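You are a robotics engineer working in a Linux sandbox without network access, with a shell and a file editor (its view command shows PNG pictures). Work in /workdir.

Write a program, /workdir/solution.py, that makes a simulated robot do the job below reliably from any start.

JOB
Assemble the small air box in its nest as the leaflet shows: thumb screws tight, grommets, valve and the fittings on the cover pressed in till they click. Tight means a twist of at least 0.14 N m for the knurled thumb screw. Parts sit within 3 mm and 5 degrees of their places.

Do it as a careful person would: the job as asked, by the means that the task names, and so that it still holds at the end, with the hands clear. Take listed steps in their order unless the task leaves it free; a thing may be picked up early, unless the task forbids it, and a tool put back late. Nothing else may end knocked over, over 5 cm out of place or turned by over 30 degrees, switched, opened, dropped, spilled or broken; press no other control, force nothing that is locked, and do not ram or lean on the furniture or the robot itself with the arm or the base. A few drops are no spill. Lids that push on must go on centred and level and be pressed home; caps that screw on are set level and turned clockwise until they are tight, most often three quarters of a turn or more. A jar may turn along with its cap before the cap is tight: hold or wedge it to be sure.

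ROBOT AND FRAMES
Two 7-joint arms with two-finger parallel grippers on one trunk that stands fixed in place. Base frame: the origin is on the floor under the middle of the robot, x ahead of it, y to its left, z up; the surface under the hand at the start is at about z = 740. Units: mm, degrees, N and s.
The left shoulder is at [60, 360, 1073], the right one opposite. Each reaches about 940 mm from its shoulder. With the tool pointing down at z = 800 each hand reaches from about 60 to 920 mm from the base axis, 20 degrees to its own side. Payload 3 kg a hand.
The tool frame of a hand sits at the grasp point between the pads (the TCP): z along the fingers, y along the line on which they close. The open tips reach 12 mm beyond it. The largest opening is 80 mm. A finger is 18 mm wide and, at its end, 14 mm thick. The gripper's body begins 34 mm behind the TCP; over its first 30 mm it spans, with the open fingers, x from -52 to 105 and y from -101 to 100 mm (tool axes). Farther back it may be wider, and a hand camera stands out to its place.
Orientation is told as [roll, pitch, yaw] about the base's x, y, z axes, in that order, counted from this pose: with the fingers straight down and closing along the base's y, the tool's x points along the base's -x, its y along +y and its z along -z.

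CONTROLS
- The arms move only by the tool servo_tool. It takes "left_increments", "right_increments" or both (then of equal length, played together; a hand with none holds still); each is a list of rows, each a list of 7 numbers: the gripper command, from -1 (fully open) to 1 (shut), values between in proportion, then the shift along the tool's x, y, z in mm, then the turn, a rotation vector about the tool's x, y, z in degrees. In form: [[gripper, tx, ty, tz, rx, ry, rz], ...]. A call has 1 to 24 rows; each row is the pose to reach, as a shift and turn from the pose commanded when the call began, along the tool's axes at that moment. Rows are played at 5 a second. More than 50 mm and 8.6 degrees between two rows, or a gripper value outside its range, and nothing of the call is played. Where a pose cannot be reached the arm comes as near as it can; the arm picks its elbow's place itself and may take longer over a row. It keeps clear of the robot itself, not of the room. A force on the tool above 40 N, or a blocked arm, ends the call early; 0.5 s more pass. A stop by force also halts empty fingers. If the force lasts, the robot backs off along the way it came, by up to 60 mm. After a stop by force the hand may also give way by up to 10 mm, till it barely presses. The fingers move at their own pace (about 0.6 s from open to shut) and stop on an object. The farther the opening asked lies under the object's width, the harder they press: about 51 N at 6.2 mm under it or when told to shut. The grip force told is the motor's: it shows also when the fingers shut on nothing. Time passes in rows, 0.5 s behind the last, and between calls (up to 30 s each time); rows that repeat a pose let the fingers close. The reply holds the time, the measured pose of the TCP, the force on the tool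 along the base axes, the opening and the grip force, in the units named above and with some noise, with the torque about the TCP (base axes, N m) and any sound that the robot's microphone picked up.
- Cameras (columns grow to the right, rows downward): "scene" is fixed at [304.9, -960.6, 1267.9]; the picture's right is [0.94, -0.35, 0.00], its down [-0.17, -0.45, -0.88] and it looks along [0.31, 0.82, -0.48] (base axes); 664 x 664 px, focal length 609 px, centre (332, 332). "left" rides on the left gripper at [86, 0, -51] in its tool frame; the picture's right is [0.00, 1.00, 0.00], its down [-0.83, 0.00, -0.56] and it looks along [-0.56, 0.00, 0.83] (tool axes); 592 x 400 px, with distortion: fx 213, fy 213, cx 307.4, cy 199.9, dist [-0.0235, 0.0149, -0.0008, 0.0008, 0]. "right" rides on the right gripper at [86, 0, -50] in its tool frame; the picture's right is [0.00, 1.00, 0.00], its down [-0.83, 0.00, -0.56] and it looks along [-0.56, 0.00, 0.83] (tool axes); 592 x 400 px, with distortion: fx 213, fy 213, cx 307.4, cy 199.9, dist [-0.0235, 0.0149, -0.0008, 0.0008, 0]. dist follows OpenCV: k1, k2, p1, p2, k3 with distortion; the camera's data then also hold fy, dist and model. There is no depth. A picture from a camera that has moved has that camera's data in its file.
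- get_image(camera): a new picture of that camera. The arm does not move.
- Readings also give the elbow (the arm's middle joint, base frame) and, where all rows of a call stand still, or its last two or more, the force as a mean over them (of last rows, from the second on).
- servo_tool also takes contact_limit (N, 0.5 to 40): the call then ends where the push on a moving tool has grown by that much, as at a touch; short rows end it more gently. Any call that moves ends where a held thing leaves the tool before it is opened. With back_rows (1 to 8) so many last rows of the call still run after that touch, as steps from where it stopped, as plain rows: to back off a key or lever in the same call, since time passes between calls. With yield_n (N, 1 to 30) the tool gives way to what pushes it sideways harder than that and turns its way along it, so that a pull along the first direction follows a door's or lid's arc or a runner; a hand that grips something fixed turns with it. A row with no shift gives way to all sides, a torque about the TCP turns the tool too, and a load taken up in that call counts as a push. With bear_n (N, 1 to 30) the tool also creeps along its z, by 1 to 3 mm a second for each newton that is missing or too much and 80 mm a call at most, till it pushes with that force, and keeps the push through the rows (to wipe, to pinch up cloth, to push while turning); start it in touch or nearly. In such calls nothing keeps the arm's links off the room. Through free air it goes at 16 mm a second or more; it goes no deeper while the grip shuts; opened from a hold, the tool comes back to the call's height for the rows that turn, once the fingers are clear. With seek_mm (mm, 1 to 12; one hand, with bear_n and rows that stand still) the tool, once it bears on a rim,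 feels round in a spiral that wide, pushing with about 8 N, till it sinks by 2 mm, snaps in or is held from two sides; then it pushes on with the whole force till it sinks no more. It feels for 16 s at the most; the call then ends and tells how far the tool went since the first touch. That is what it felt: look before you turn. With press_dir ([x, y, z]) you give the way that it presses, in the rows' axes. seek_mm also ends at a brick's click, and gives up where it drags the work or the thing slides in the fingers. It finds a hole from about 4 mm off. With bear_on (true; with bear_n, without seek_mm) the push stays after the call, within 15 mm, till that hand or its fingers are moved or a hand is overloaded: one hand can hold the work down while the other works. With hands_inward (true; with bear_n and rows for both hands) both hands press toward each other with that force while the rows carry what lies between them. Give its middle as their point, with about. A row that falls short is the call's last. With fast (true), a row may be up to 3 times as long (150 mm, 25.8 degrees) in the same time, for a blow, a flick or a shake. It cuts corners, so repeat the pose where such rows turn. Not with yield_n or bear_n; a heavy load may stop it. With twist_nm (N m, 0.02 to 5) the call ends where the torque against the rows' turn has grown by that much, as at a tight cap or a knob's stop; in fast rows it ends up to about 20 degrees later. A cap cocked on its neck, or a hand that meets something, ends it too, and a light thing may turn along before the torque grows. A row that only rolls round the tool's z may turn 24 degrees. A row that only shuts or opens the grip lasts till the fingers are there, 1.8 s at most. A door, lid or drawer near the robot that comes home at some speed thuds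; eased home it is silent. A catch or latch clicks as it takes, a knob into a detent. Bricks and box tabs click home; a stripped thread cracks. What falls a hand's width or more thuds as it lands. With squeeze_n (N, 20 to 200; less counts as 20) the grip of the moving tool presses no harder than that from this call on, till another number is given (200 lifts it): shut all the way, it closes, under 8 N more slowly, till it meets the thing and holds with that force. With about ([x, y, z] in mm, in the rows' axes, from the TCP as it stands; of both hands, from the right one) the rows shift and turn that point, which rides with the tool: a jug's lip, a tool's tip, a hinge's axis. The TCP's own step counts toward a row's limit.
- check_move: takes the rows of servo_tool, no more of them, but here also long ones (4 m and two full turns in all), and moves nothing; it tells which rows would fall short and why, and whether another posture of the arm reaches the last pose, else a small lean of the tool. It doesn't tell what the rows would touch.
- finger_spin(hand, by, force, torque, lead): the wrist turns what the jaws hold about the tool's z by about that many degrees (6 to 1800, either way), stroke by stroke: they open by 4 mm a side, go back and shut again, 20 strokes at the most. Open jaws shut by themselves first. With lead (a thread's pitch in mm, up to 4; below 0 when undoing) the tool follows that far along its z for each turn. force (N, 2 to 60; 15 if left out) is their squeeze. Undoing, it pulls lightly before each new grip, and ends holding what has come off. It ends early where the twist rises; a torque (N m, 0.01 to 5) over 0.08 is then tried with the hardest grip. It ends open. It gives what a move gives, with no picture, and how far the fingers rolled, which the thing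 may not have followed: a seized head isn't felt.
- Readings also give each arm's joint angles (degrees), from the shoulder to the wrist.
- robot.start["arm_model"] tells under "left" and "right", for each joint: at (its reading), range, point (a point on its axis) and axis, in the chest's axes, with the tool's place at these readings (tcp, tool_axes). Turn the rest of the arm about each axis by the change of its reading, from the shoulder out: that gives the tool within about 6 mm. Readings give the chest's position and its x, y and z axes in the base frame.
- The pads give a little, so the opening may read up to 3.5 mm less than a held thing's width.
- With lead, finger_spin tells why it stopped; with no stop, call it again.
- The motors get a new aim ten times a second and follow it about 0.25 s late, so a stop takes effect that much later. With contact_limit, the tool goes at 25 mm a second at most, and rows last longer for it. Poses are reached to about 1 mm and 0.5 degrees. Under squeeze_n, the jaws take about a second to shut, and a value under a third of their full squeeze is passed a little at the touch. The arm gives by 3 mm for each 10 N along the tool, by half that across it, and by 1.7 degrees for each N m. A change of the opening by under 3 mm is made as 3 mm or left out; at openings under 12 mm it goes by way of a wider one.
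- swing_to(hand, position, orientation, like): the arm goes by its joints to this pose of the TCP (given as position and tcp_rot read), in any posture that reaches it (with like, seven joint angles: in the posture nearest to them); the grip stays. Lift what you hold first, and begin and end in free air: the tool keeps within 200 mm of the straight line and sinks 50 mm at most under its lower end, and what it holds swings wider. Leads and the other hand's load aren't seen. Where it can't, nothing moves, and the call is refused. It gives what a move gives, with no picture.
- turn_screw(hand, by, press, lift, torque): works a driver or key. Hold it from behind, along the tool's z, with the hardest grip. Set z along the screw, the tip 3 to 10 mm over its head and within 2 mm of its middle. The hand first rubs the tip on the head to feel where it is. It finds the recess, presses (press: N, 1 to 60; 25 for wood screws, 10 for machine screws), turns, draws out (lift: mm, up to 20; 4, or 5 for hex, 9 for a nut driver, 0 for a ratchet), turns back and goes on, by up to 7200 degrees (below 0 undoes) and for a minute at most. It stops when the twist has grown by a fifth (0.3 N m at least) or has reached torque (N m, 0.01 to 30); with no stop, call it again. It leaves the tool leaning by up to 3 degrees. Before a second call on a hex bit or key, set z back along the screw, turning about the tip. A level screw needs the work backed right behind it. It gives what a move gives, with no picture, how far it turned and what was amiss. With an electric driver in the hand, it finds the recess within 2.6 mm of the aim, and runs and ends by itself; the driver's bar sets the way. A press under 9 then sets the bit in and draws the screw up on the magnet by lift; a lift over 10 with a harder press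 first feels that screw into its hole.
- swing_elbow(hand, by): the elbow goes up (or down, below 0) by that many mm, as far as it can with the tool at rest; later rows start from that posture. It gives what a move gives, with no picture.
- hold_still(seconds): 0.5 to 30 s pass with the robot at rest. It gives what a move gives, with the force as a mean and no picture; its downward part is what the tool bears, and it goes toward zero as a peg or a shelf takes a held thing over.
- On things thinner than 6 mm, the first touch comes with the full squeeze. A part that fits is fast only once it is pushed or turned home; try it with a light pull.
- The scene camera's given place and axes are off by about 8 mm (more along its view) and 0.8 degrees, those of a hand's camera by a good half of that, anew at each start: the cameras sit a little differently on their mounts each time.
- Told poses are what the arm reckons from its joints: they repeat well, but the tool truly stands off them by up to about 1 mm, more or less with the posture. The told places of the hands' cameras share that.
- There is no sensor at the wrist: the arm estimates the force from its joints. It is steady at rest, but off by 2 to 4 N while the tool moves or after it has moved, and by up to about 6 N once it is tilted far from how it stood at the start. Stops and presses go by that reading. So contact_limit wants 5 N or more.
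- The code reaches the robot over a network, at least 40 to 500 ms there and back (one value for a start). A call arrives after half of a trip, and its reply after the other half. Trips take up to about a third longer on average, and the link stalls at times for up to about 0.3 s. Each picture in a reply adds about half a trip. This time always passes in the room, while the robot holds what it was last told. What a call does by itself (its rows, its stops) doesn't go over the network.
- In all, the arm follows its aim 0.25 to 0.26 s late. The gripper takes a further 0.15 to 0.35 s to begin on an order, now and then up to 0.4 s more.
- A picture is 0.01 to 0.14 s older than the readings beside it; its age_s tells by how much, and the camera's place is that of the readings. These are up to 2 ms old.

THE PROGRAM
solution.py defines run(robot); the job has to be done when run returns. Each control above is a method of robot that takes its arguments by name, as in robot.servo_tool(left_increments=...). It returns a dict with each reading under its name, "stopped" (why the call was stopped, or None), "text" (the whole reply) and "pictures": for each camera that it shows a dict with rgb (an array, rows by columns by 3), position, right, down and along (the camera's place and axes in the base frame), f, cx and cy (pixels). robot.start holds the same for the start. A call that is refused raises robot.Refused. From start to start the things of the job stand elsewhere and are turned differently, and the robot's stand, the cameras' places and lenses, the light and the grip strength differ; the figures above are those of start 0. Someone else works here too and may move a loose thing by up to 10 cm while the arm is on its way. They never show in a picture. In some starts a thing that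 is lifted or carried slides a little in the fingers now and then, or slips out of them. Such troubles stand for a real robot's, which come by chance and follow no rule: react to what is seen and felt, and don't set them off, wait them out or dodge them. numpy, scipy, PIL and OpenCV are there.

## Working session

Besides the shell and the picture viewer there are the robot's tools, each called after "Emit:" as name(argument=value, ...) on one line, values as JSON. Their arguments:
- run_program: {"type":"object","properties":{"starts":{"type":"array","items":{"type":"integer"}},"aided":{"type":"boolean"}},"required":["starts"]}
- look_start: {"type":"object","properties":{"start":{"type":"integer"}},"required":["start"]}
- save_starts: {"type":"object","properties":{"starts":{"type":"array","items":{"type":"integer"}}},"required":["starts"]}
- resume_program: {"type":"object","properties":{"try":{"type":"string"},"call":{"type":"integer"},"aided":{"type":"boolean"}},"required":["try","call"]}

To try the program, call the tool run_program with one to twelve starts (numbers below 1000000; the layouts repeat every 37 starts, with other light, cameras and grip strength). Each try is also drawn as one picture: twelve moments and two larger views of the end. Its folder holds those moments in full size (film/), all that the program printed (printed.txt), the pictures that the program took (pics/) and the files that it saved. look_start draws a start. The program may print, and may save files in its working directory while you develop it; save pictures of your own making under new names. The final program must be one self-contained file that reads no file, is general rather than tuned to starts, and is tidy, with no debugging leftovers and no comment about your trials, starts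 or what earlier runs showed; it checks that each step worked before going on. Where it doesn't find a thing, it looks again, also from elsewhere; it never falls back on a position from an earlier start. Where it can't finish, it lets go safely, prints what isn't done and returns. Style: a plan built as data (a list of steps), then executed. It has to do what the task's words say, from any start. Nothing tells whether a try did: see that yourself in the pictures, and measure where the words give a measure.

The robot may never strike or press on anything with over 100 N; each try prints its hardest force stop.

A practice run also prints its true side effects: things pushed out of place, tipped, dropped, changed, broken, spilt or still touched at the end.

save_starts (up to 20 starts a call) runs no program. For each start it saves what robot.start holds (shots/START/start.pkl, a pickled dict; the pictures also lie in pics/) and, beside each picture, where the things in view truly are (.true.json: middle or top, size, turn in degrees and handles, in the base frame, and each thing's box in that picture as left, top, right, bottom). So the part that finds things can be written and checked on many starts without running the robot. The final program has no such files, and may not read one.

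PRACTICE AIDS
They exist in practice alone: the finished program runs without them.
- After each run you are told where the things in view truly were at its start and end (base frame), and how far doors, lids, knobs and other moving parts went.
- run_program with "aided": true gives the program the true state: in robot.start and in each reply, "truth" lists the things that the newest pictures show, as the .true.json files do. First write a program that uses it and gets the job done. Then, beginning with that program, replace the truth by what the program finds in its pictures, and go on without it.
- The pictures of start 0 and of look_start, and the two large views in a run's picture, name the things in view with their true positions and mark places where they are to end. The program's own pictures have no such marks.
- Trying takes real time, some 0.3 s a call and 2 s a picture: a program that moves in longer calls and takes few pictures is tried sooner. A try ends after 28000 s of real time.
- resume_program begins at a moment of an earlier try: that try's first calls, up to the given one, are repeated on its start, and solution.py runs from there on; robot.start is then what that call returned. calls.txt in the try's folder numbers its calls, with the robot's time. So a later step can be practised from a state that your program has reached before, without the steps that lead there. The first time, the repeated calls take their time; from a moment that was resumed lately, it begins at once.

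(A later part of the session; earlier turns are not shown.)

```bash
cd /workdir && cat src/40_arm.py src/65_bench.py
```

```text
# ---------------------------------------------------------------------- arms

class Chain:
    """An arm with its elbow up. A posture is the forearm's bearing and dip and the three angles of the wrist."""

    def __init__(self, start, side):
        model = start["arm_model"][side]
        points, axes, tcp = (np.array(model[key]) for key in ("point", "axis", "tcp"))
        self.shoulder = start["chest position"] + points[1] @ start["chest axes"]
        self.upper, self.fore = np.linalg.norm(points[3] - points[[1, 4]], axis=1)
        self.crank = np.degrees(np.arcsin(np.linalg.norm(np.cross(unit(points[4] - points[3]), axes[4]))))
        self.length, self.offset = abs((tcp - points[5]) @ axes[6]), np.linalg.norm(np.cross(tcp - points[5], axes[6]))
        self.rolls = np.sort(np.sign(axes[6] @ model["tool_axes"][2]) * np.array(model["range"][6]))

    def solve(self, poses):
        """The postures for tool poses, and about how many degrees each is from a limit (below 0: out of reach)."""
        along = poses[:, :3, 2]
        hub = poses[:, :3, 3] - self.length * along - self.shoulder
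        out = unit(hub * (1, 1, 0))
        for _ in range(10):
            wrist = hub - self.offset * out
            span, bearing = np.linalg.norm(wrist, axis=1), np.arctan2(wrist[:, 1], wrist[:, 0])
            corner = np.arccos(np.clip((span ** 2 + self.fore ** 2 - self.upper ** 2) / (2 * span * self.fore), -1, 1))
            dip = corner - np.arcsin(wrist[:, 2] / span) + np.radians(self.crank)
            forearm = np.c_[np.cos(dip) * np.cos(bearing), np.cos(dip) * np.sin(bearing), -np.sin(dip)]
            out = forearm + out * (self.offset * np.cos(dip) / np.hypot(wrist[:, 0], wrist[:, 1]))[:, None]
            out = unit(out - along * np.sum(out * along, 1, keepdims=True))
        bearing, dip, hinge = np.degrees(bearing), np.degrees(dip), np.cross(out, along)[:, None]
        before, after = (hinge @ turn(Z, bearing) @ turn(Y, 90 + dip))[:, 0], (hinge @ poses[:, :3, :3])[:, 0]
        twist, bend, roll = np.degrees([np.arctan2(-before[:, 0], before[:, 1]),
                                        np.arctan2(np.sum(forearm * out, 1), np.sum(forearm * along, 1)),
                                        np.arctan2(after[:, 0], after[:, 1])])
        roll = (roll - self.rolls.mean() + 180) % 360 + self.rolls.mean() - 180
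        room = np.min([roll - self.rolls[0] - 3, self.rolls[1] - 3 - roll, 130 - abs(twist), bend - abs(twist) / 9, 160 - bend,
                       (self.upper + self.fore - 2 - span) / 2, (span - 220) / 2,
                       (np.sign(self.shoulder[1]) * poses[:, 1, 3] + 300) / 4,
                       90 - 30 * np.linalg.norm(hub - self.offset * out - wrist, axis=1)], axis=0)
        return np.c_[bearing, dip, twist, bend, roll], room

    def sweep(self, A, B):
        """Poses from A (left out) to B along the straight way, with the wrist's joints turning evenly."""
        a, b = self.solve(np.array([A, B]))[0]
        for count in itertools.count(int(gap(A, B)[0] / 45) + 1):
            t = np.linspace(0, 1, count + 1)[:, None]
            bearing, dip, twist, bend, roll = (a + (b - a) * t).T
            R = turn(Z, bearing) @ turn(Y, 90 + dip) @ turn(Z, twist) @ turn(Y, bend) @ turn(Z, roll)
            if np.linalg.norm(rotvec(R[1:] @ np.swapaxes(R[:-1], 1, 2)), axis=1).max() < 8 and abs(b - a).max() < 10 * count:
                return list(frame(A[:3, 3] + (B[:3, 3] - A[:3, 3]) * t, R)[1:])


def between(A, B, mm=45.0, degrees=8.0):
    """Poses from A (left out) to B along the straight way."""
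    distance, turned = gap(A, B)
    t = np.linspace(0, 1, int(np.ceil(max(distance / mm, turned / degrees, 1))) + 1)[1:, None]
    way = Rotation.from_rotvec(rotvec(A[:3, :3].T @ B[:3, :3]) * t, degrees=True).as_matrix()
    return list(frame(A[:3, 3] + (B[:3, 3] - A[:3, 3]) * t, A[:3, :3] @ way))


class Setback(Exception):
    """Something did not go as planned."""


class DeadEnd(Setback):
    """Trying again would not help."""


CLICKS = {"snap", "click"}


class Arm:
    """An arm and its hand. What the hand holds is a thing whose pose is in the tool frame."""

    def __init__(self, robot, side, heard):
        self.robot, self.side, self.heard = robot, side, heard
        self.chain, self.rig = Chain(robot.start, side), Rig()
        self.held, self.width, self.gripped = None, 0.0, 0.0     # also how wide it is there, and the opening that held it
        self.home = frame((360, np.sign(self.chain.shoulder[1]) * 470, 1010), DOWN)
        self.read(robot.start)
        self.asked, self.first_joints = self.opening, self.joints

    @property
    def pose(self):
        return shifted(self.told, self.rig.offset)

    @property
    def parked(self):
        return gap(self.pose, self.home)[0] < 20

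    @property
    def holding(self):
        return self.grip_force > 2 and self.opening > self.gripped - 3

    def read(self, reply):
        rpy = Rotation.from_euler("xyz", reply[self.side + "_tcp_rot"], degrees=True)
        self.told = frame(reply[self.side + "_position"], rpy.as_matrix() @ DOWN)
        self.opening, self.grip_force, self.torque, self.elbow, self.joints = (
            reply[self.side + key] for key in ("_gripper_width", "_finger_force", "_ft_torque", "_elbow", "_joint angles"))
        self.trouble = reply.get("stopped") or next((key for key in reply if "out of reach" in key), "")
        self.heard |= {word for word in CLICKS | {"pop"} if word in str(reply.get("heard"))}
        self.reply = reply

    def rows(self, poses):
        steps = inverse(self.pose) @ np.array(poses)
        rows = np.c_[np.full(len(steps), 1 - self.asked / 40), steps[:, :3, 3], rotvec(steps[:, :3, :3])]
        return {self.side + "_increments": rows.tolist()}

    def play(self, poses, opening=None, **options):
        """Runs through the poses. False if the arm was stopped or fell short."""
        self.asked = self.asked if opening is None else float(np.clip(opening, 0, 80))
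        for first in range(0, len(poses), 24):
            self.read(self.robot.servo_tool(**self.rows(poses[first:first + 24]), **options))
            if self.trouble:
                return False
        return True

    def follow(self, poses, opening=None):
        """Runs through poses in free air and comes to rest at the last. It goes on if the load has only slid."""
        for _ in range(3):
            if self.play(poses + poses[-1:], opening):
                return
            if not ("left the tool" in self.trouble and self.holding):
                break
            here = np.argmin([sum(gap(self.pose, pose)) for pose in poses])
            poses = between(self.pose, poses[here], 30) + poses[here + 1:]
        raise Setback(f"the {self.side} arm stopped: {self.trouble}")

    def move(self, pose, opening=None, speed=150.0):
        self.follow(between(self.pose, pose, speed / 5), opening)

    def settle(self, pose):
        """Goes to a pose close by and takes out what the move leaves over."""
        for _ in range(3):
            if gap(self.pose, pose)[0] > 0.3:
                self.move(pose)

    def feel(self, pose, speed=11.0):
        """Goes slowly to a pose below, or till the hand touches something. Tells by how much it stays too high."""
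        self.play(between(self.pose, pose, speed / 5) + [pose], contact_limit=6)
        return self.pose[2, 3] - pose[2, 3]

    def bear(self, force, rows=6, **options):
        """Pushes straight down with a force."""
        self.play([self.pose] * rows, bear_n=force, press_dir=(-self.pose[2, :3]).tolist(), **options)

    def spin(self, degrees):
        """Runs a screw in with the fingers. True if it has come to a stop."""
        self.read(self.robot.finger_spin(hand=self.side, by=degrees, force=15, torque=0.18, lead=0.8))
        self.asked = self.opening
        return "twist" in self.trouble

    def raise_elbow(self):
        """The elbow strays sideways over many moves. This brings it back up, with the tool at rest."""
        aside = turn(Z, self.chain.solve(self.pose[None])[0][0, 0]) @ Y
        for _ in range(2):
            if abs((self.elbow - self.chain.shoulder) @ aside) > 45:
                self.read(self.robot.swing_elbow(hand=self.side, by=300))

    def unwind(self):
        """At home: takes the arm back to the kind of posture that it began with."""
        self.read(self.robot.swing_to(hand=self.side, position=self.home[:3, 3].tolist(), orientation=[0, 0, 0],
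                                      like=self.first_joints))

    def jaws(self, opening, **options):
        self.play([self.pose], opening, **options)

    def look(self):
        picture = self.robot.get_image(camera=self.side)["pictures"][self.side]
        return View(picture, self.rig, self.told, self.opening)

# ------------------------------------------------------------------ the bench

OPTICS = np.array([(0, 1, 0), (-0.83, 0, -0.56), (-0.56, 0, 0.83)])     # a hand camera's right, down and along
SIGHT = turn(Y, -20) @ Z        # the middle of what it sees beyond the fingers
HAND = np.vstack([BODY[::3], finger_points(80)[::9], finger_points(12)[::9]])
HEADROOM = 66                   # hands and loads travel this far over the table at least, clear of anything not yet seen
FIXED = ("housing", "trays", *SCENERY)


def viewpoint(eye, yaw, lean):
    R = turn(Z, yaw) @ turn(Y, lean) @ DOWN
    return frame(eye - R @ CAMERA, R)


def around(point, reach):
    """The part of the bench within reach of a point."""
    return (max(point[0] - reach, BENCH[0]), min(point[0] + reach, BENCH[1]),
            max(point[1] - reach, BENCH[2]), min(point[1] + reach, BENCH[3]))


class Bench:
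    """What is known of the things on the bench, and the means to get about among them and to look at them."""

    def __init__(self, robot, wanted):
        self.wanted, self.heard = wanted, set()
        self.arms = [Arm(robot, side, self.heard) for side in ("left", "right")]
        self.things, self.fitted, self.refuted, self.last_seen = [], {}, [], {}
        self.obscure = set()        # kinds of which the whole bench has shown no clear one

    def the(self, kind):
        return next(t for t in self.things if t.kind == kind)

    def loose(self, kind=None):
        return [t for t in self.things if t.kind not in FIXED and t not in self.fitted.values() and kind in (None, t.kind)]

    def missing(self, kind):
        return self.wanted[kind] - sum(t.kind == kind for t in self.things)

    def beside(self, thing):
        return [t for t in self.things if t is not thing and np.linalg.norm(t.middle - thing.middle) < t.shape.radius + thing.shape.radius + 50]

    def relief(self, *without):
        return Relief(t for t in self.things if t not in without)

    def nearer_arm(self, point):
        return self.arms[int(point[1] < self.the("housing").pose[1, 3])]

    @staticmethod
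    def clear(poses, points, relief):
        lowest = np.min(poses[:, 2, :3] @ points.T, 1) + poses[:, 2, 3]
        return (relief.spare(poses, points, 24) > 12) & (lowest > TABLE + HEADROOM)

    def go(self, arm, goal, opening=None):
        """Up, across at the lowest safe height, and down."""
        points, relief = np.vstack([HAND, arm.held.skin[::5]]) if arm.held else HAND, self.relief()
        detour = frame((450, (arm.pose[1, 3] + goal[1, 3]) / 2, 0), DOWN)
        for via, height in itertools.product(([], [detour]), np.arange(TABLE + HEADROOM, 1100, 15)):
            corners = [raised(T, max(height - T[2, 3], 0)) for T in (arm.pose, *via, goal)]
            across = corners[:1] + [T for pair in itertools.pairwise(corners) for T in arm.chain.sweep(*pair)]
            if self.clear(np.array(across), points, relief).all() and arm.chain.solve(np.array(across))[1][1:].min() > -1:
                if corners[0][2, 3] > arm.pose[2, 3]:
                    arm.move(corners[0])
                arm.raise_elbow()
                arm.follow(across[1:] + (corners[-1:] + between(corners[-1], goal, 30) if height > goal[2, 3] else []), opening)
                return
        raise Setback(f"no way for the {arm.side} hand")

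    def park(self, arm):
        if not arm.parked:
            self.go(arm, arm.home, 80)
            if abs(arm.joints[2]) > 45:
                arm.unwind()

    def travel(self, arm, goal, opening=None):
        """One arm works at a time: the other makes way first. An arm whose shoulder has wound up goes by way of home."""
        self.park(self.arms[arm is self.arms[0]])
        if abs(arm.joints[2]) > 110 and not arm.held:
            self.park(arm)
        self.go(arm, goal, opening)

    def look_round(self, arm, points, distances, count, relief):
        """So many pictures that show the points well and from different sides."""
        cells = np.unique(np.round((points - points.mean(0))[:, :2] / (0.45 * distances[0])), axis=0, return_inverse=True)[1].ravel()
        aims = np.array([points[cells == k].mean(0) for k in range(cells.max() + 1)])
        R = (turn(Z, np.arange(0, 360, 30))[:, None] @ turn(Y, np.array([-25, -8, 10])) @ DOWN).reshape(-1, 3, 3)
        tools = np.concatenate([frame(aims[:, None] - R @ (CAMERA + d * SIGHT), R).reshape(-1, 4, 4) for d in distances])
        tools = tools[(arm.chain.solve(tools)[1] > 8) & self.clear(tools, HAND, self.relief())]
        postures, points = arm.chain.solve(np.concatenate([tools, [arm.pose]]))[0], points.astype("f4")
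        rays = points - (tools[:, None, :3, :3] @ CAMERA + tools[:, None, :3, 3]).astype("f4")
        right, down, along = np.moveaxis(rays @ (tools[:, :3, :3] @ OPTICS.T).astype("f4"), -1, 0)
        shown = (abs(right) < 1.05 * along) & (down > -0.8 * along) & (down < 0.22 * along)
        for share in (0.03, 0.06, 0.1, 0.15, 0.21, 0.28, 0.4):
            shown &= relief.at(points - share * rays) < points[:, 2] - share * rays[..., 2]
        worth, rays = shown * np.minimum(distances[0] / np.linalg.norm(rays, axis=-1), 1) ** 2, unit(rays)
        gains, chosen = worth / (1 + abs(postures[:-1] - postures[-1]).max(1, keepdims=True) / 500).astype("f4"), []
        while len(chosen) < count and gains.any():
            chosen.append(np.argmax(gains.sum(1)))
            gains *= 1 - worth[chosen[-1]] * (0.3 + 0.7 * np.sum(rays * rays[chosen[-1]], -1).clip(0) ** 6)
            gains[chosen[-1]] = 0
        views, here = [], -1
        while chosen:
            here = min(chosen, key=lambda c: max(gap(arm.pose, tools[c])[0] / 5, *abs(postures[c] - postures[here])))
            chosen.remove(here)
            with contextlib.suppress(Setback):
                self.travel(arm, tools[here], 80)
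                views.append(arm.look())
        return views

    def look_over(self, box, distance, count, arms):
        """Pictures of a region, each arm taking the part on its side."""
        relief, points = self.relief(), lattice(box, [8], distance / 6).reshape(-1, 3).astype(float)
        points = points[Relief(t for t in self.things if t.kind in SCENERY).at(points, 10) == TABLE]
        points[:, 2] += relief.at(points)
        shares = [points[[len(arms) == 1 or self.nearer_arm(p) is arm for p in points]] for arm in arms]
        return [view for arm, share in zip(arms, shares) if len(share)
                for view in self.look_round(arm, share, (distance, 1.3 * distance), round(count * len(share) / len(points)), relief)]

    def survey(self):
        """Finds the nest, corrects the cameras on it, and finds the parts."""
        views = []
        for arm, ys in ((self.arms[1], (-140, 30)), (self.arms[0], (300, 120)), (self.arms[1], (-330, -60))):
            for x, y in ((470, ys[0]), (600, ys[0]), (600, ys[1]), (470, ys[1])):
                self.travel(arm, viewpoint((x, y, TABLE + 220), 0, 15), 80)
                views.append(arm.look())
            station = find_station(views)
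            if station[0].score > 0.2:
                break
        else:
            raise Setback("the housing is not to be seen")
        self.things = station + [Thing("room", SHAPES["room"], station[0].pose)] \
            + [Thing("leaflet", SHAPES["leaflet"], station[0].pose @ flat(x, 230, 0)) for x in (-28, 28)]
        x, y = station[0].pose[:2, 3]
        box = (x - 290, x + 380, y - 590, y + 500)
        views += self.look_over(box, 225, 40, self.arms[::-1])
        calibrate(station, [v for v in views if np.linalg.norm(station[1].skin[::9] - v.eye, axis=1).min() < 270
                            or np.linalg.norm(station[0].middle - v.eye) < 270])
        self.the("room").pose, leaflet = station[0].pose, find_leaflet(views, station[0].pose)
        if leaflet.score > LIKELY:      # or else all the space in which it may stand is kept clear of
            self.things[3:] = [leaflet]
        self.take_stock(views, box)

    def take_stock(self, views, box, first=None):
        """Looks in pictures of a region for the parts that are missing."""
        for kind in (k for k in LARGE if k in self.wanted and self.missing(k)):
            thing = find_large(kind, views, self.things)
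            if thing and thing.score > LIKELY:
                self.things.append(thing)
        wanted = {k: self.missing(k) for k in sorted(SMALL, key=lambda k: k != first)}
        self.things += find_small(wanted, views, self.things, box, self.refuted)

    def measured(self, thing, views):
        """A loose thing as new pictures show it."""
        others = self.beside(thing)
        views = nearest_views(thing, views, 5, others)
        if thing.kind in LARGE:
            return fit(thing, views, others, (9, 6, 4, 3, 2, 1.5))
        relief = self.relief(thing)
        again = judged(fit(thing, views, others), views, others, relief)
        return max(at_rest(again, views, others, relief), best_near(thing.kind, thing.skin.mean(0), views, others, relief),
                   key=lambda t: t.score)

    def forget(self, thing):
        self.things.remove(thing)
        self.last_seen[thing.kind] = thing.middle

    def examine(self, arm, thing):
        """Has a close look at a loose thing, and at what stands beside it. False if that doesn't bear it out."""
        distances = np.array((150, 190, 240) if thing.shape.radius > 50 else (125, 155, 195, 250))
        seen, views, least = thing, [], LIKELY if thing.kind in self.obscure or thing.kind in LARGE else CLEAR
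        for count, farther in ((3, 0), (4, 12)):
            views += self.look_round(arm, seen.skin[::len(seen.skin) // 30], distances + farther, count, self.relief(thing))
            seen = self.measured(thing, views)
            if not 0.27 < seen.score < 0.46:
                break
        for other in set(self.beside(thing)) & set(self.loose()):
            other.pose = self.sighted(other, views).pose
        if seen.score < least:
            self.forget(thing)
            self.refuted.append(thing)
            return False
        thing.pose, thing.score = seen.pose, seen.score
        return True

    def sighted(self, thing, views):
        """A thing whose pose is known well, as the hand sees it from where it is now."""
        seen = fit(thing, views, self.beside(thing), (4, 3, 2, 1.5), NEARLY, thing)
        return seen if seen.score > LIKELY and gap(seen.pose, thing.pose)[0] < 4 else thing

    def search(self, kind):
        """Looks for a part, first where one was last seen and then all over the bench. Pauses after each patch."""
        origin = self.the("housing").middle
        last = self.last_seen.get(kind, origin)
        patches = [origin + (x, y, 0) for x in (-180, 40, 260) for y in range(-520, 521, 260)]
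        for middle in [last] * (kind in self.last_seen) + sorted(patches, key=lambda p: np.linalg.norm(p - last)):
            box = around(middle, 150)
            views = self.look_over(box, 175, 8, [self.nearer_arm(middle)])
            for thing in (t for t in self.loose() if np.all(abs(t.middle - middle)[:2] < 140)):
                if self.measured(thing, views).score < (LIKELY if thing.kind in LARGE else CLEAR):
                    self.forget(thing)
            self.take_stock(views, box, kind)
            yield
```

```bash
cd /workdir && cat src/60_plan.py src/80_run.py
```

```text
# ------------------------------------------------------------ planning grasps

@dataclass(frozen=True)
class Grip:
    """Two faces of a part: their middle, the part's axis that joins them, their distance and half their length."""
    middle: tuple
    axis: str
    width: float
    half: float
    price: float = 0.0


@dataclass(frozen=True)
class Handling:
    """How a kind of part is gripped and set down."""
    grips: tuple
    symmetry: int = 24      # how many turns about its axis look alike
    rests: tuple = (0, 90)  # the tilts at which it may be set down on the table
    rights: float = 8       # how far off such a tilt it may be let go
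    squeeze: float = 30
    squash: float = 0       # for soft parts: the share of their width to which the jaws close
    large: bool = False
    holes: tuple = ()       # where its underside comes to lie when it is stood in a hole of the trays


def waist(z0, z1, width, price=0.0):
    return Grip((0, 0, (z0 + z1) / 2), "y", width, (z1 - z0) / 2, price)


def ends(height, half):
    return Grip((0, 0, height / 2), "z", height, half, 0.8)


HANDLING = {
    "grommet": Handling((waist(10.1, 18, 21.6), waist(0, 10, 13, 0.8), ends(18, 6)), rests=(0, 90, 180), rights=16, squash=0.7),
    "bush": Handling((waist(17.1, 25, 13.4), waist(2, 14, 7.2, 0.8), ends(25, 3.5)), rests=(80,), rights=16),
    "valve": Handling((waist(8, 18, 15.5), waist(0, 8, 9.2, 0.8), ends(18, 4.5)), rests=(0, 90, 180), squash=0.76),
    "baffle": Handling((Grip((0, 0, 17.8), "x", 11.5, 4.2), *(Grip((0, s * 32, 16), "x", 2.5, 5, 1.5) for s in SIGNS)), 2, (0,), 0),
    "grid": Handling((waist(1, 9, 10.7), *(Grip((s * 42, 0, 5), "y", 10.7, 4, 1.5) for s in SIGNS),
                      *(Grip((0, s * 53.8, 4.6), "y", 3.5, 4, 4) for s in SIGNS),
                      *(Grip((s * 27.9, t * 18, 4.5), "x", 2.5, 3.5, 4) for s in SIGNS for t in SIGNS)),
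                     2, (0,), 0, 40, large=True),
    "filter": Handling((waist(23.5, 36, 10.5),), 2, (0,), 0, 40, large=True),
    "cover": Handling((Grip((*TUBE, 48), "x", 44, 9),), 1, (0,), 0, 50, large=True),
    "screw": Handling((waist(32.6, 43, 21.3), waist(16.5, 27, 11, 0.8), ends(43, 2.4)), rests=(75,), rights=16, squeeze=40),
    "bung": Handling((waist(11, 21, 15.7), waist(0, 7, 10.5, 0.8), ends(21, 5)), rests=(0, 98, 180)),
    "elbow": Handling((waist(13, 27, 15.7), Grip((9, 0, 21.9), "x", 33.7, 5), ends(30.5, 5)), 1, (90,), squeeze=40,
                      holes=((254, 185, 4.3), (-24, 142.3, 11.3), (-120, 142.3, 11.3))),
    "sensor": Handling((waist(11.1, 24.1, 18.1), Grip((7, 0, 18.8), "x", 40, 4.3), ends(24.1, 4.3)), 1, (0, 90), squeeze=40),
    "straightener": Handling((waist(14, 26, 11.9), waist(0, 13.5, 39.2, 0.8)), rests=(0,)),
    "cap": Handling((waist(12.8, 26.2, 41.3), waist(2, 12, 55.1, 1.5)), rests=(0,)),
}
OPENINGS = ((14, 0), (8, 0.4), (4.5, 1.5))      # how much wider than the part the jaws may open, and at what price

@functools.cache
def grasps_of(kind):
    """The ways to grip a part: tool poses in its frame, widths, and prices for how poorly the pads lie on it."""
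    handling, found = HANDLING[kind], []
    for grip in handling.grips:
        closing, boxes = {"x": turn(Z, 90), "y": np.eye(3), "z": turn(X, 90)}[grip.axis], finger_boxes(grip.width + 1)
        skin = SHAPES[kind].skin - grip.middle
        skin = skin[(abs(skin @ closing[:, 1]) > grip.width / 2) & (np.linalg.norm(skin, axis=1) < 65)]
        leans = np.arange(-180, 180, 15 if grip.price else 7.5)
        leans = leans[abs(leans) < (5 if grip.axis == "z" and handling.symmetry > 2 else 50 if handling.large else 181)]
        flips = (0, 180) if handling.symmetry == 1 or grip.axis == "z" else (0,)
        for flip, lean, x, z in itertools.product(flips, leans, (0, -2.5, 2.5, -5, 5), (5.5, 7.5, 9.5, 11.5)):
            R = closing @ turn(Z, flip) @ turn(Y, lean) @ DOWN
            line = np.linspace(-grip.half, grip.half, 21)[:, None] * (closing[:, 2] @ R) + (x, 0, z)
            on_pad = np.mean((abs(line[:, 0]) < 9) & (line[:, 2] < TIP))
            points = (skin @ R + (x, 0, z))[:, None]
            if on_pad * grip.half > 1.6 and not np.all((points > boxes[:, 0] - 0.3) & (points < boxes[:, 1] + 0.3), -1).any():
                found.append((frame(grip.middle - R @ (x, 0, z), R), grip.width,
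                              grip.price + 3 * (1 - on_pad) ** 2 + 0.2 * (x / 5) ** 2 + 0.02 * z))
    return tuple(map(np.array, zip(*found)))


@dataclass(eq=False)
class Site:
    """Where a part is, or is to go, and for each arm and grasp the price, pose and opening with which it is held there."""
    thing: Thing
    grasps: tuple
    prices: np.ndarray
    tools: np.ndarray
    openings: np.ndarray
    pinched: bool = False   # the hold is not on two faces, so the part may turn in it
    seat: object = None     # the seat that it is in, if it is in one


def stance_prices(tools, room, sore):
    """For each arm, the price of tool poses: for leaning, for being near its limits, and for having failed before."""
    lean, roll = angle(tools[:, :3, 2], -Z), angle(tools[:, :3, 1], Z) - 90
    failed = sum(np.all(abs(tools - tool)[:, :3] < (0.3, 0.3, 0.3, 20), (1, 2)) for tool in sore)
    return np.where(room > 0, 0.6 * (lean / 45) ** 2 + (roll / 22) ** 2 + 3 * failed + 1.5 * (1 - room / 15).clip(0) ** 2, np.inf)


def site(thing, arms, relief, sore=(), choice=None, slack=0, price=0.0):
    """Works out a site for a choice of grasps, or for all. The hand may lean off a grasp by up to the slack."""
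    choice = choice or grasps_of(thing.kind)
    (grasps, widths, _), symmetry, pose = choice, HANDLING[thing.kind].symmetry, thing.pose
    if symmetry > 2:
        level = (Y if abs(tilt(pose) - 90) > 82 else np.cross(Z, pose[:3, 2])) @ pose[:3, :3]
        pose = pose @ flat(0, 0, 0, np.degrees(np.arctan2(-level[0], level[1])))
    held = (pose @ frame(R=turn(Z, np.arange(symmetry) * 360 / symmetry)))[:, None] @ grasps
    k, held, relief = np.nonzero(held[..., 2, 2] < 0)[1], held[held[..., 2, 2] < 0], relief.near(thing.middle, [thing])
    found = Site(thing, choice, np.full((len(arms), len(grasps)), np.inf), np.zeros((len(arms), len(grasps), 4, 4)),
                 np.zeros((len(arms), len(grasps))))
    for off in range(-slack, slack + 1, 8):
        tools = held @ twisted(np.eye(4), turn(Y, off), 8 * Z)
        i = np.flatnonzero((angle(tools[:, :3, 2], -Z) < 84) & (abs(angle(tools[:, :3, 1], Z) - 90) < 40))
        i = i[relief.spare(tools[i], BODY[::11], 0) > 0]
        room = np.array([arm.chain.solve(tools[i])[1] for arm in arms])
        i, room = i[room.max(0) > 0], room[:, room.max(0) > 0]
        tools, fingers, openings = tools[i], np.full(len(i), np.inf), np.zeros(len(i))
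        body = price + abs(off) / 11 + relief.crowding(tools, BODY, BODY_GRADES)
        for width, (wider, extra) in itertools.product(set(widths), OPENINGS):
            j, opening = np.flatnonzero((widths[k[i]] == width) & (body < np.inf) & (fingers > extra)), max(width + wider, 12)
            tried = extra + relief.crowding(tools[j], finger_points(opening), FINGER_GRADES)
            j, tried = j[tried < fingers[j]], tried[tried < fingers[j]]
            fingers[j], openings[j] = tried, opening
        for a, prices in enumerate(body + fingers + stance_prices(tools, room, sore)):
            j = np.argsort(prices)
            j = j[np.unique(k[i][j], return_index=True)[1]]
            j = j[prices[j] < found.prices[a, k[i][j]]]
            found.prices[a, k[i][j]], found.tools[a, k[i][j]], found.openings[a, k[i][j]] = prices[j], tools[j], openings[j]
    return found


def pad_contacts(points):
    """For sets of points in the tool frame: their least and greatest y between the pads, and a price for a poor hold."""
    x, y, z = np.moveaxis(points, -1, 0)
    inside, ends, centres, price = np.minimum(9 - abs(x), np.minimum(TIP - z, z + 6)), [], [], 0
    for sign in (-1, 1):
        outer, pad, core = (np.where(inside > margin, sign * y, -99) for margin in (-1.2, 0, 1.8))
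        weights = np.exp((pad - pad.max(1, keepdims=True)) / 0.6)
        ends.append(sign * pad.max(1))
        centres.append(np.c_[np.sum(weights * x, 1), np.sum(weights * z, 1)] / weights.sum(1, keepdims=True))
        slope, depth = (outer.max(1) - core.max(1)) / 3, np.max(inside * (weights > 0.25), 1)
        price += 4 * slope ** 2 + 0.1 * (6.5 - depth).clip(0) ** 2
    width = ends[1] - ends[0]
    askew = np.linalg.norm(centres[1] - centres[0], axis=1) / np.maximum(width, 1)
    return *ends, np.minimum(price + 5 * askew ** 2, 60) + 3 * (6.5 - width).clip(0, 9)


def pinch(thing, arms, bare, sore, random):
    """A site for a part in a tight spot, with one hold: the best that a random search over the hand's poses finds."""
    def crowding(relief, poses, points, grades):
        prices = relief.crowding(poses, points, grades)
        prices[prices == np.inf] = 14 - relief.spare(poses[prices == np.inf], points[::3], grades[-1][0]).clip(-30, 0) / 2
        return prices

    def jaws(relief, tools, openings, grades):
        return np.max([crowding(relief, shifted(T, openings[:, None] / 2 * T[:, :3, 1]), finger, grades)
                       for T in (tools, tools @ flat(0, 0, 0, 180))], 0)

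    def rate(genes):
        """A gene: yaw, lean and roll, a point near the fingertips, how far off centre the part is, and the play."""
        R = turn(Z, genes[:, 0]) @ turn(Y, genes[:, 1]) @ turn(X, genes[:, 2]) @ DOWN
        tcp = genes[:, 3:6] - 8 * R[:, :, 2]
        low, high, hold = pad_contacts((skin - tcp[:, None].astype("f4")) @ R.astype("f4"))
        tools = frame(tcp + ((low + high) / 2 + genes[:, 6])[:, None] * R[:, :, 1], R)
        widths, play = (high - low).clip(0), genes[:, 7].clip(3, 14)
        openings = (widths + play + 2 * abs(genes[:, 6])).clip(12, 80)
        prices = hold + 0.3 * abs(genes[:, 6]) + 1.5 * ((14 - play) / 9.5) ** 3 + crowding(relief, tools, BODY, BODY_GRADES) \
            + jaws(relief, tools, openings, FINGER_GRADES) + 0.5 * jaws(bare, tools, widths, FINGER_GRADES[2:])
        room = np.array([arm.chain.solve(tools)[1] for arm in arms])
        return prices + stance_prices(tools, room.clip(0.01), sore) + (room <= 0) * (14 - room / 5), tools, widths, openings

    skin, finger = thing.skin.astype("f4"), finger_points(0)[finger_points(0)[:, 1] >= 0]
    bare, relief = bare.near(thing.middle), bare.near(thing.middle, [thing])
    genes = np.c_[random.uniform((0, -45, -35), (360, 70, 35), (3000, 3)), random.choice(skin, 3000), np.tile((0, 6), (3000, 1))]
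    prices = np.concatenate([rate(batch)[0].min(0) for batch in np.split(genes, 6)])
    for count in np.geomspace(250, 8, 24).astype(int):      # each of the best goes on to the best of its offspring
        genes, prices = genes[np.argsort(prices)[:count]], np.sort(prices)[:count]
        scales = random.choice((0.25, 0.6, 1.5), (500 // count, count, 1)) * (8, 6, 5, 1.8, 1.8, 1.8, 0.5, 2)
        brood = genes + scales * random.normal(size=scales.shape)
        tried = np.vstack([prices, rate(brood.reshape(-1, 8))[0].min(0).reshape(-1, count)])
        genes, prices = np.vstack([genes[None], brood])[tried.argmin(0), np.arange(count)], tried.min(0)
    best = genes[[np.argmin(prices)]]
    prices, tools, widths, openings = rate(best)
    grasps = inverse(thing.pose) @ tools @ frame(-best[0, 6] * Y)
    return Site(thing, (grasps, widths, np.zeros(1)), np.where(prices < 14, prices, np.inf),
                np.array([tools] * len(arms)), np.array([openings] * len(arms)), True)


@dataclass(eq=False)
class Move:
    """A part carried from one site to another with one grasp."""
    start: Site
    end: Site

    def __post_init__(self):
        prices = self.start.prices + self.end.prices + self.start.grasps[2]
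        self.arm, k = np.unravel_index(np.argmin(prices), prices.shape)
        self.price, self.grasp, self.width = prices[self.arm, k], self.start.grasps[0][k], self.start.grasps[1][k]
        self.effort = self.start.prices[self.arm, k] + self.start.grasps[2][k]
        self.take, self.opening, self.give = self.start.tools[self.arm, k], self.start.openings[self.arm, k], self.end.tools[self.arm, k]


def free_spots(kind, arms, relief, box, count=3):
    """Places on the table with much room around them, in easy reach of both arms if there are such."""
    points = lattice(box, [TABLE], 20).reshape(-1, 3).astype(float)
    room = np.sum([relief.at(points, within) == TABLE for within in range(20, 141, 20)], 0) * 20.0
    reach = np.array([arm.chain.solve(frame(points + 20 * Z, DOWN))[1] for arm in arms]).clip(-20, 20)
    worth = np.where(room > SHAPES[kind].radius + 10, room + 2 * reach.sum(0), -np.inf)
    for _ in range(count):
        if worth.max() > -np.inf:
            yield points[np.argmax(worth)]
            worth[np.linalg.norm(points - points[np.argmax(worth)], axis=1) < 110] = -np.inf


def resting(kind, spot, as_it_is=None):
    """The poses in which a part may be set down on a spot, with prices. It may also be let go as it is turned, a little above."""
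    shape, handling = SHAPES[kind], HANDLING[kind]
    ways = [(turn(X, side * lean), 0) for lean in handling.rests for side in SIGNS[:1 + (handling.symmetry == 1 and lean > 0)]]
    for lying, drop in ways + [(as_it_is, drop) for drop in (1, 6, 12) if as_it_is is not None]:
        for yaw in [0] if handling.symmetry > 2 and abs(lying[2, 2]) > 0.9999 else range(0, 360, 30):
            R = turn(Z, yaw) @ lying
            pose = frame(spot - R @ shape.middle * (1, 1, 0) + Z * (drop - np.min(shape.skin @ R[2])), R)
            yield Thing(kind, shape, pose), 2 * bool(drop) + drop / 3


def cheapest_way(starts, ends, stops=(), toll=2.0):
    """The cheapest chain of moves from one of the starts to one of the ends, by way of stops at a toll each.
    A stop is a pair of sites: for setting the part down, and for taking it up again."""
    def price(way):
        return sum(move.price + toll for move in way)

    ways, found = {start: [] for start in starts}, []
    for _ in range(3):
        found += [way + [Move(here, end)] for here, way in ways.items() for end in ends]
        ways = {up: min((way + [Move(here, down)] for here, way in ways.items()), key=price) for down, up in stops}
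    return min((way for way in found if price(way) < np.inf), key=price, default=None)

# ------------------------------------------------------------------- the plan

def steps(seats, *actions):
    return [(action, seat) for seat in seats for action in actions]


GROMMETS = [Seat("grommet", "housing", flat(*ear, 17), entry=7.8, let_go=3, push=30, rest=1.5) for ear in EARS]
BUSHES = [Seat("bush", "housing", flat(*ear, 18.5), entry=16.9, let_go=7, push=30) for ear in EARS]
BAFFLE = Seat("baffle", "housing", flat(-18, 0, 11), entry=22.3, let_go=1)
VALVE = Seat("valve", "housing", flat(*VALVE_BOSS, 12), entry=7.3, let_go=1, push=30, rest=5.1)
GRID = Seat("grid", "housing", flat(0, 0, 33.7), entry=28.3, let_go=1)
FILTER = Seat("filter", "housing", flat(0, 0, 44), entry=18, let_go=1)
COVER = Seat("cover", "housing", flat(0, 0, 63.1), entry=4.5, let_go=0.5)
SCREWS = [Seat("screw", "cover", flat(*LUGS[k], -0.6), entry=10.6, let_go=5.5) for k in (0, 3, 1, 2)]
FITTINGS = [Seat("bung", "cover", flat(*BUNG_BOSS, 24), entry=7.5, let_go=2, push=30, rest=5.6),
            Seat("elbow", "cover", flat(*ELBOW_BOSS, 24, 180), entry=7.5, let_go=2, push=30, rest=5.6),
            Seat("sensor", "cover", flat(*SENSOR_BOSS, 25.1, -90), entry=6.6, let_go=2, push=30, rest=4.5),
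            Seat("straightener", "cover", flat(*TUBE, 43.9), entry=13.7, let_go=2, push=8),
            Seat("cap", "cover", flat(*TUBE, 48.1), entry=9.5, let_go=2, push=30, rest=1.3)]

PLAN = [
    (Job.survey,),
    *steps(GROMMETS + BUSHES, Job.fit_part, Job.press),
    *steps([BAFFLE], Job.fit_part),
    *steps([VALVE], Job.fit_part, Job.press),
    *steps([GRID, FILTER, COVER], Job.fit_part),
    *steps(SCREWS, Job.locate_base, Job.fit_part, Job.start_screw),
    *steps(SCREWS, Job.tighten),
    *steps(FITTINGS, Job.fit_part, Job.press),
    (Job.hands_clear,),
]
ATTEMPTS = 10


def attempt(job, step):
    """Carries out a step, or else recovers from the setback. After a pop, all that was pressed in is pressed again."""
    job.tries[step] += 1
    troubles = (Setback, job.arms[0].robot.Refused)
    try:
        step[0](job, *step[1:])
        job.done.add(step)
    except troubles as setback:
        print(f"{step[0].__name__}: {setback}")
        job.tries[step] += ATTEMPTS * isinstance(setback, DeadEnd)
        with contextlib.suppress(*troubles):
            job.recover()
    if "pop" in job.heard:
        job.heard.clear()
        job.done -= {other for other in job.done if Job.press in other}


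def run(robot):
    job = Job(robot, Counter(step[1].kind for step in PLAN if Job.fit_part in step))
    while (to_do := [step for step in PLAN if step not in job.done]) and job.tries[to_do[0]] < ATTEMPTS:
        attempt(job, to_do[0])
    if to_do:
        attempt(job, PLAN[-1])
        print("Not done:", ", ".join(" ".join([action.__name__] + [s.kind for s in seat]) for action, *seat in to_do[:-1]))
    else:
        print("The air box is assembled.")
```

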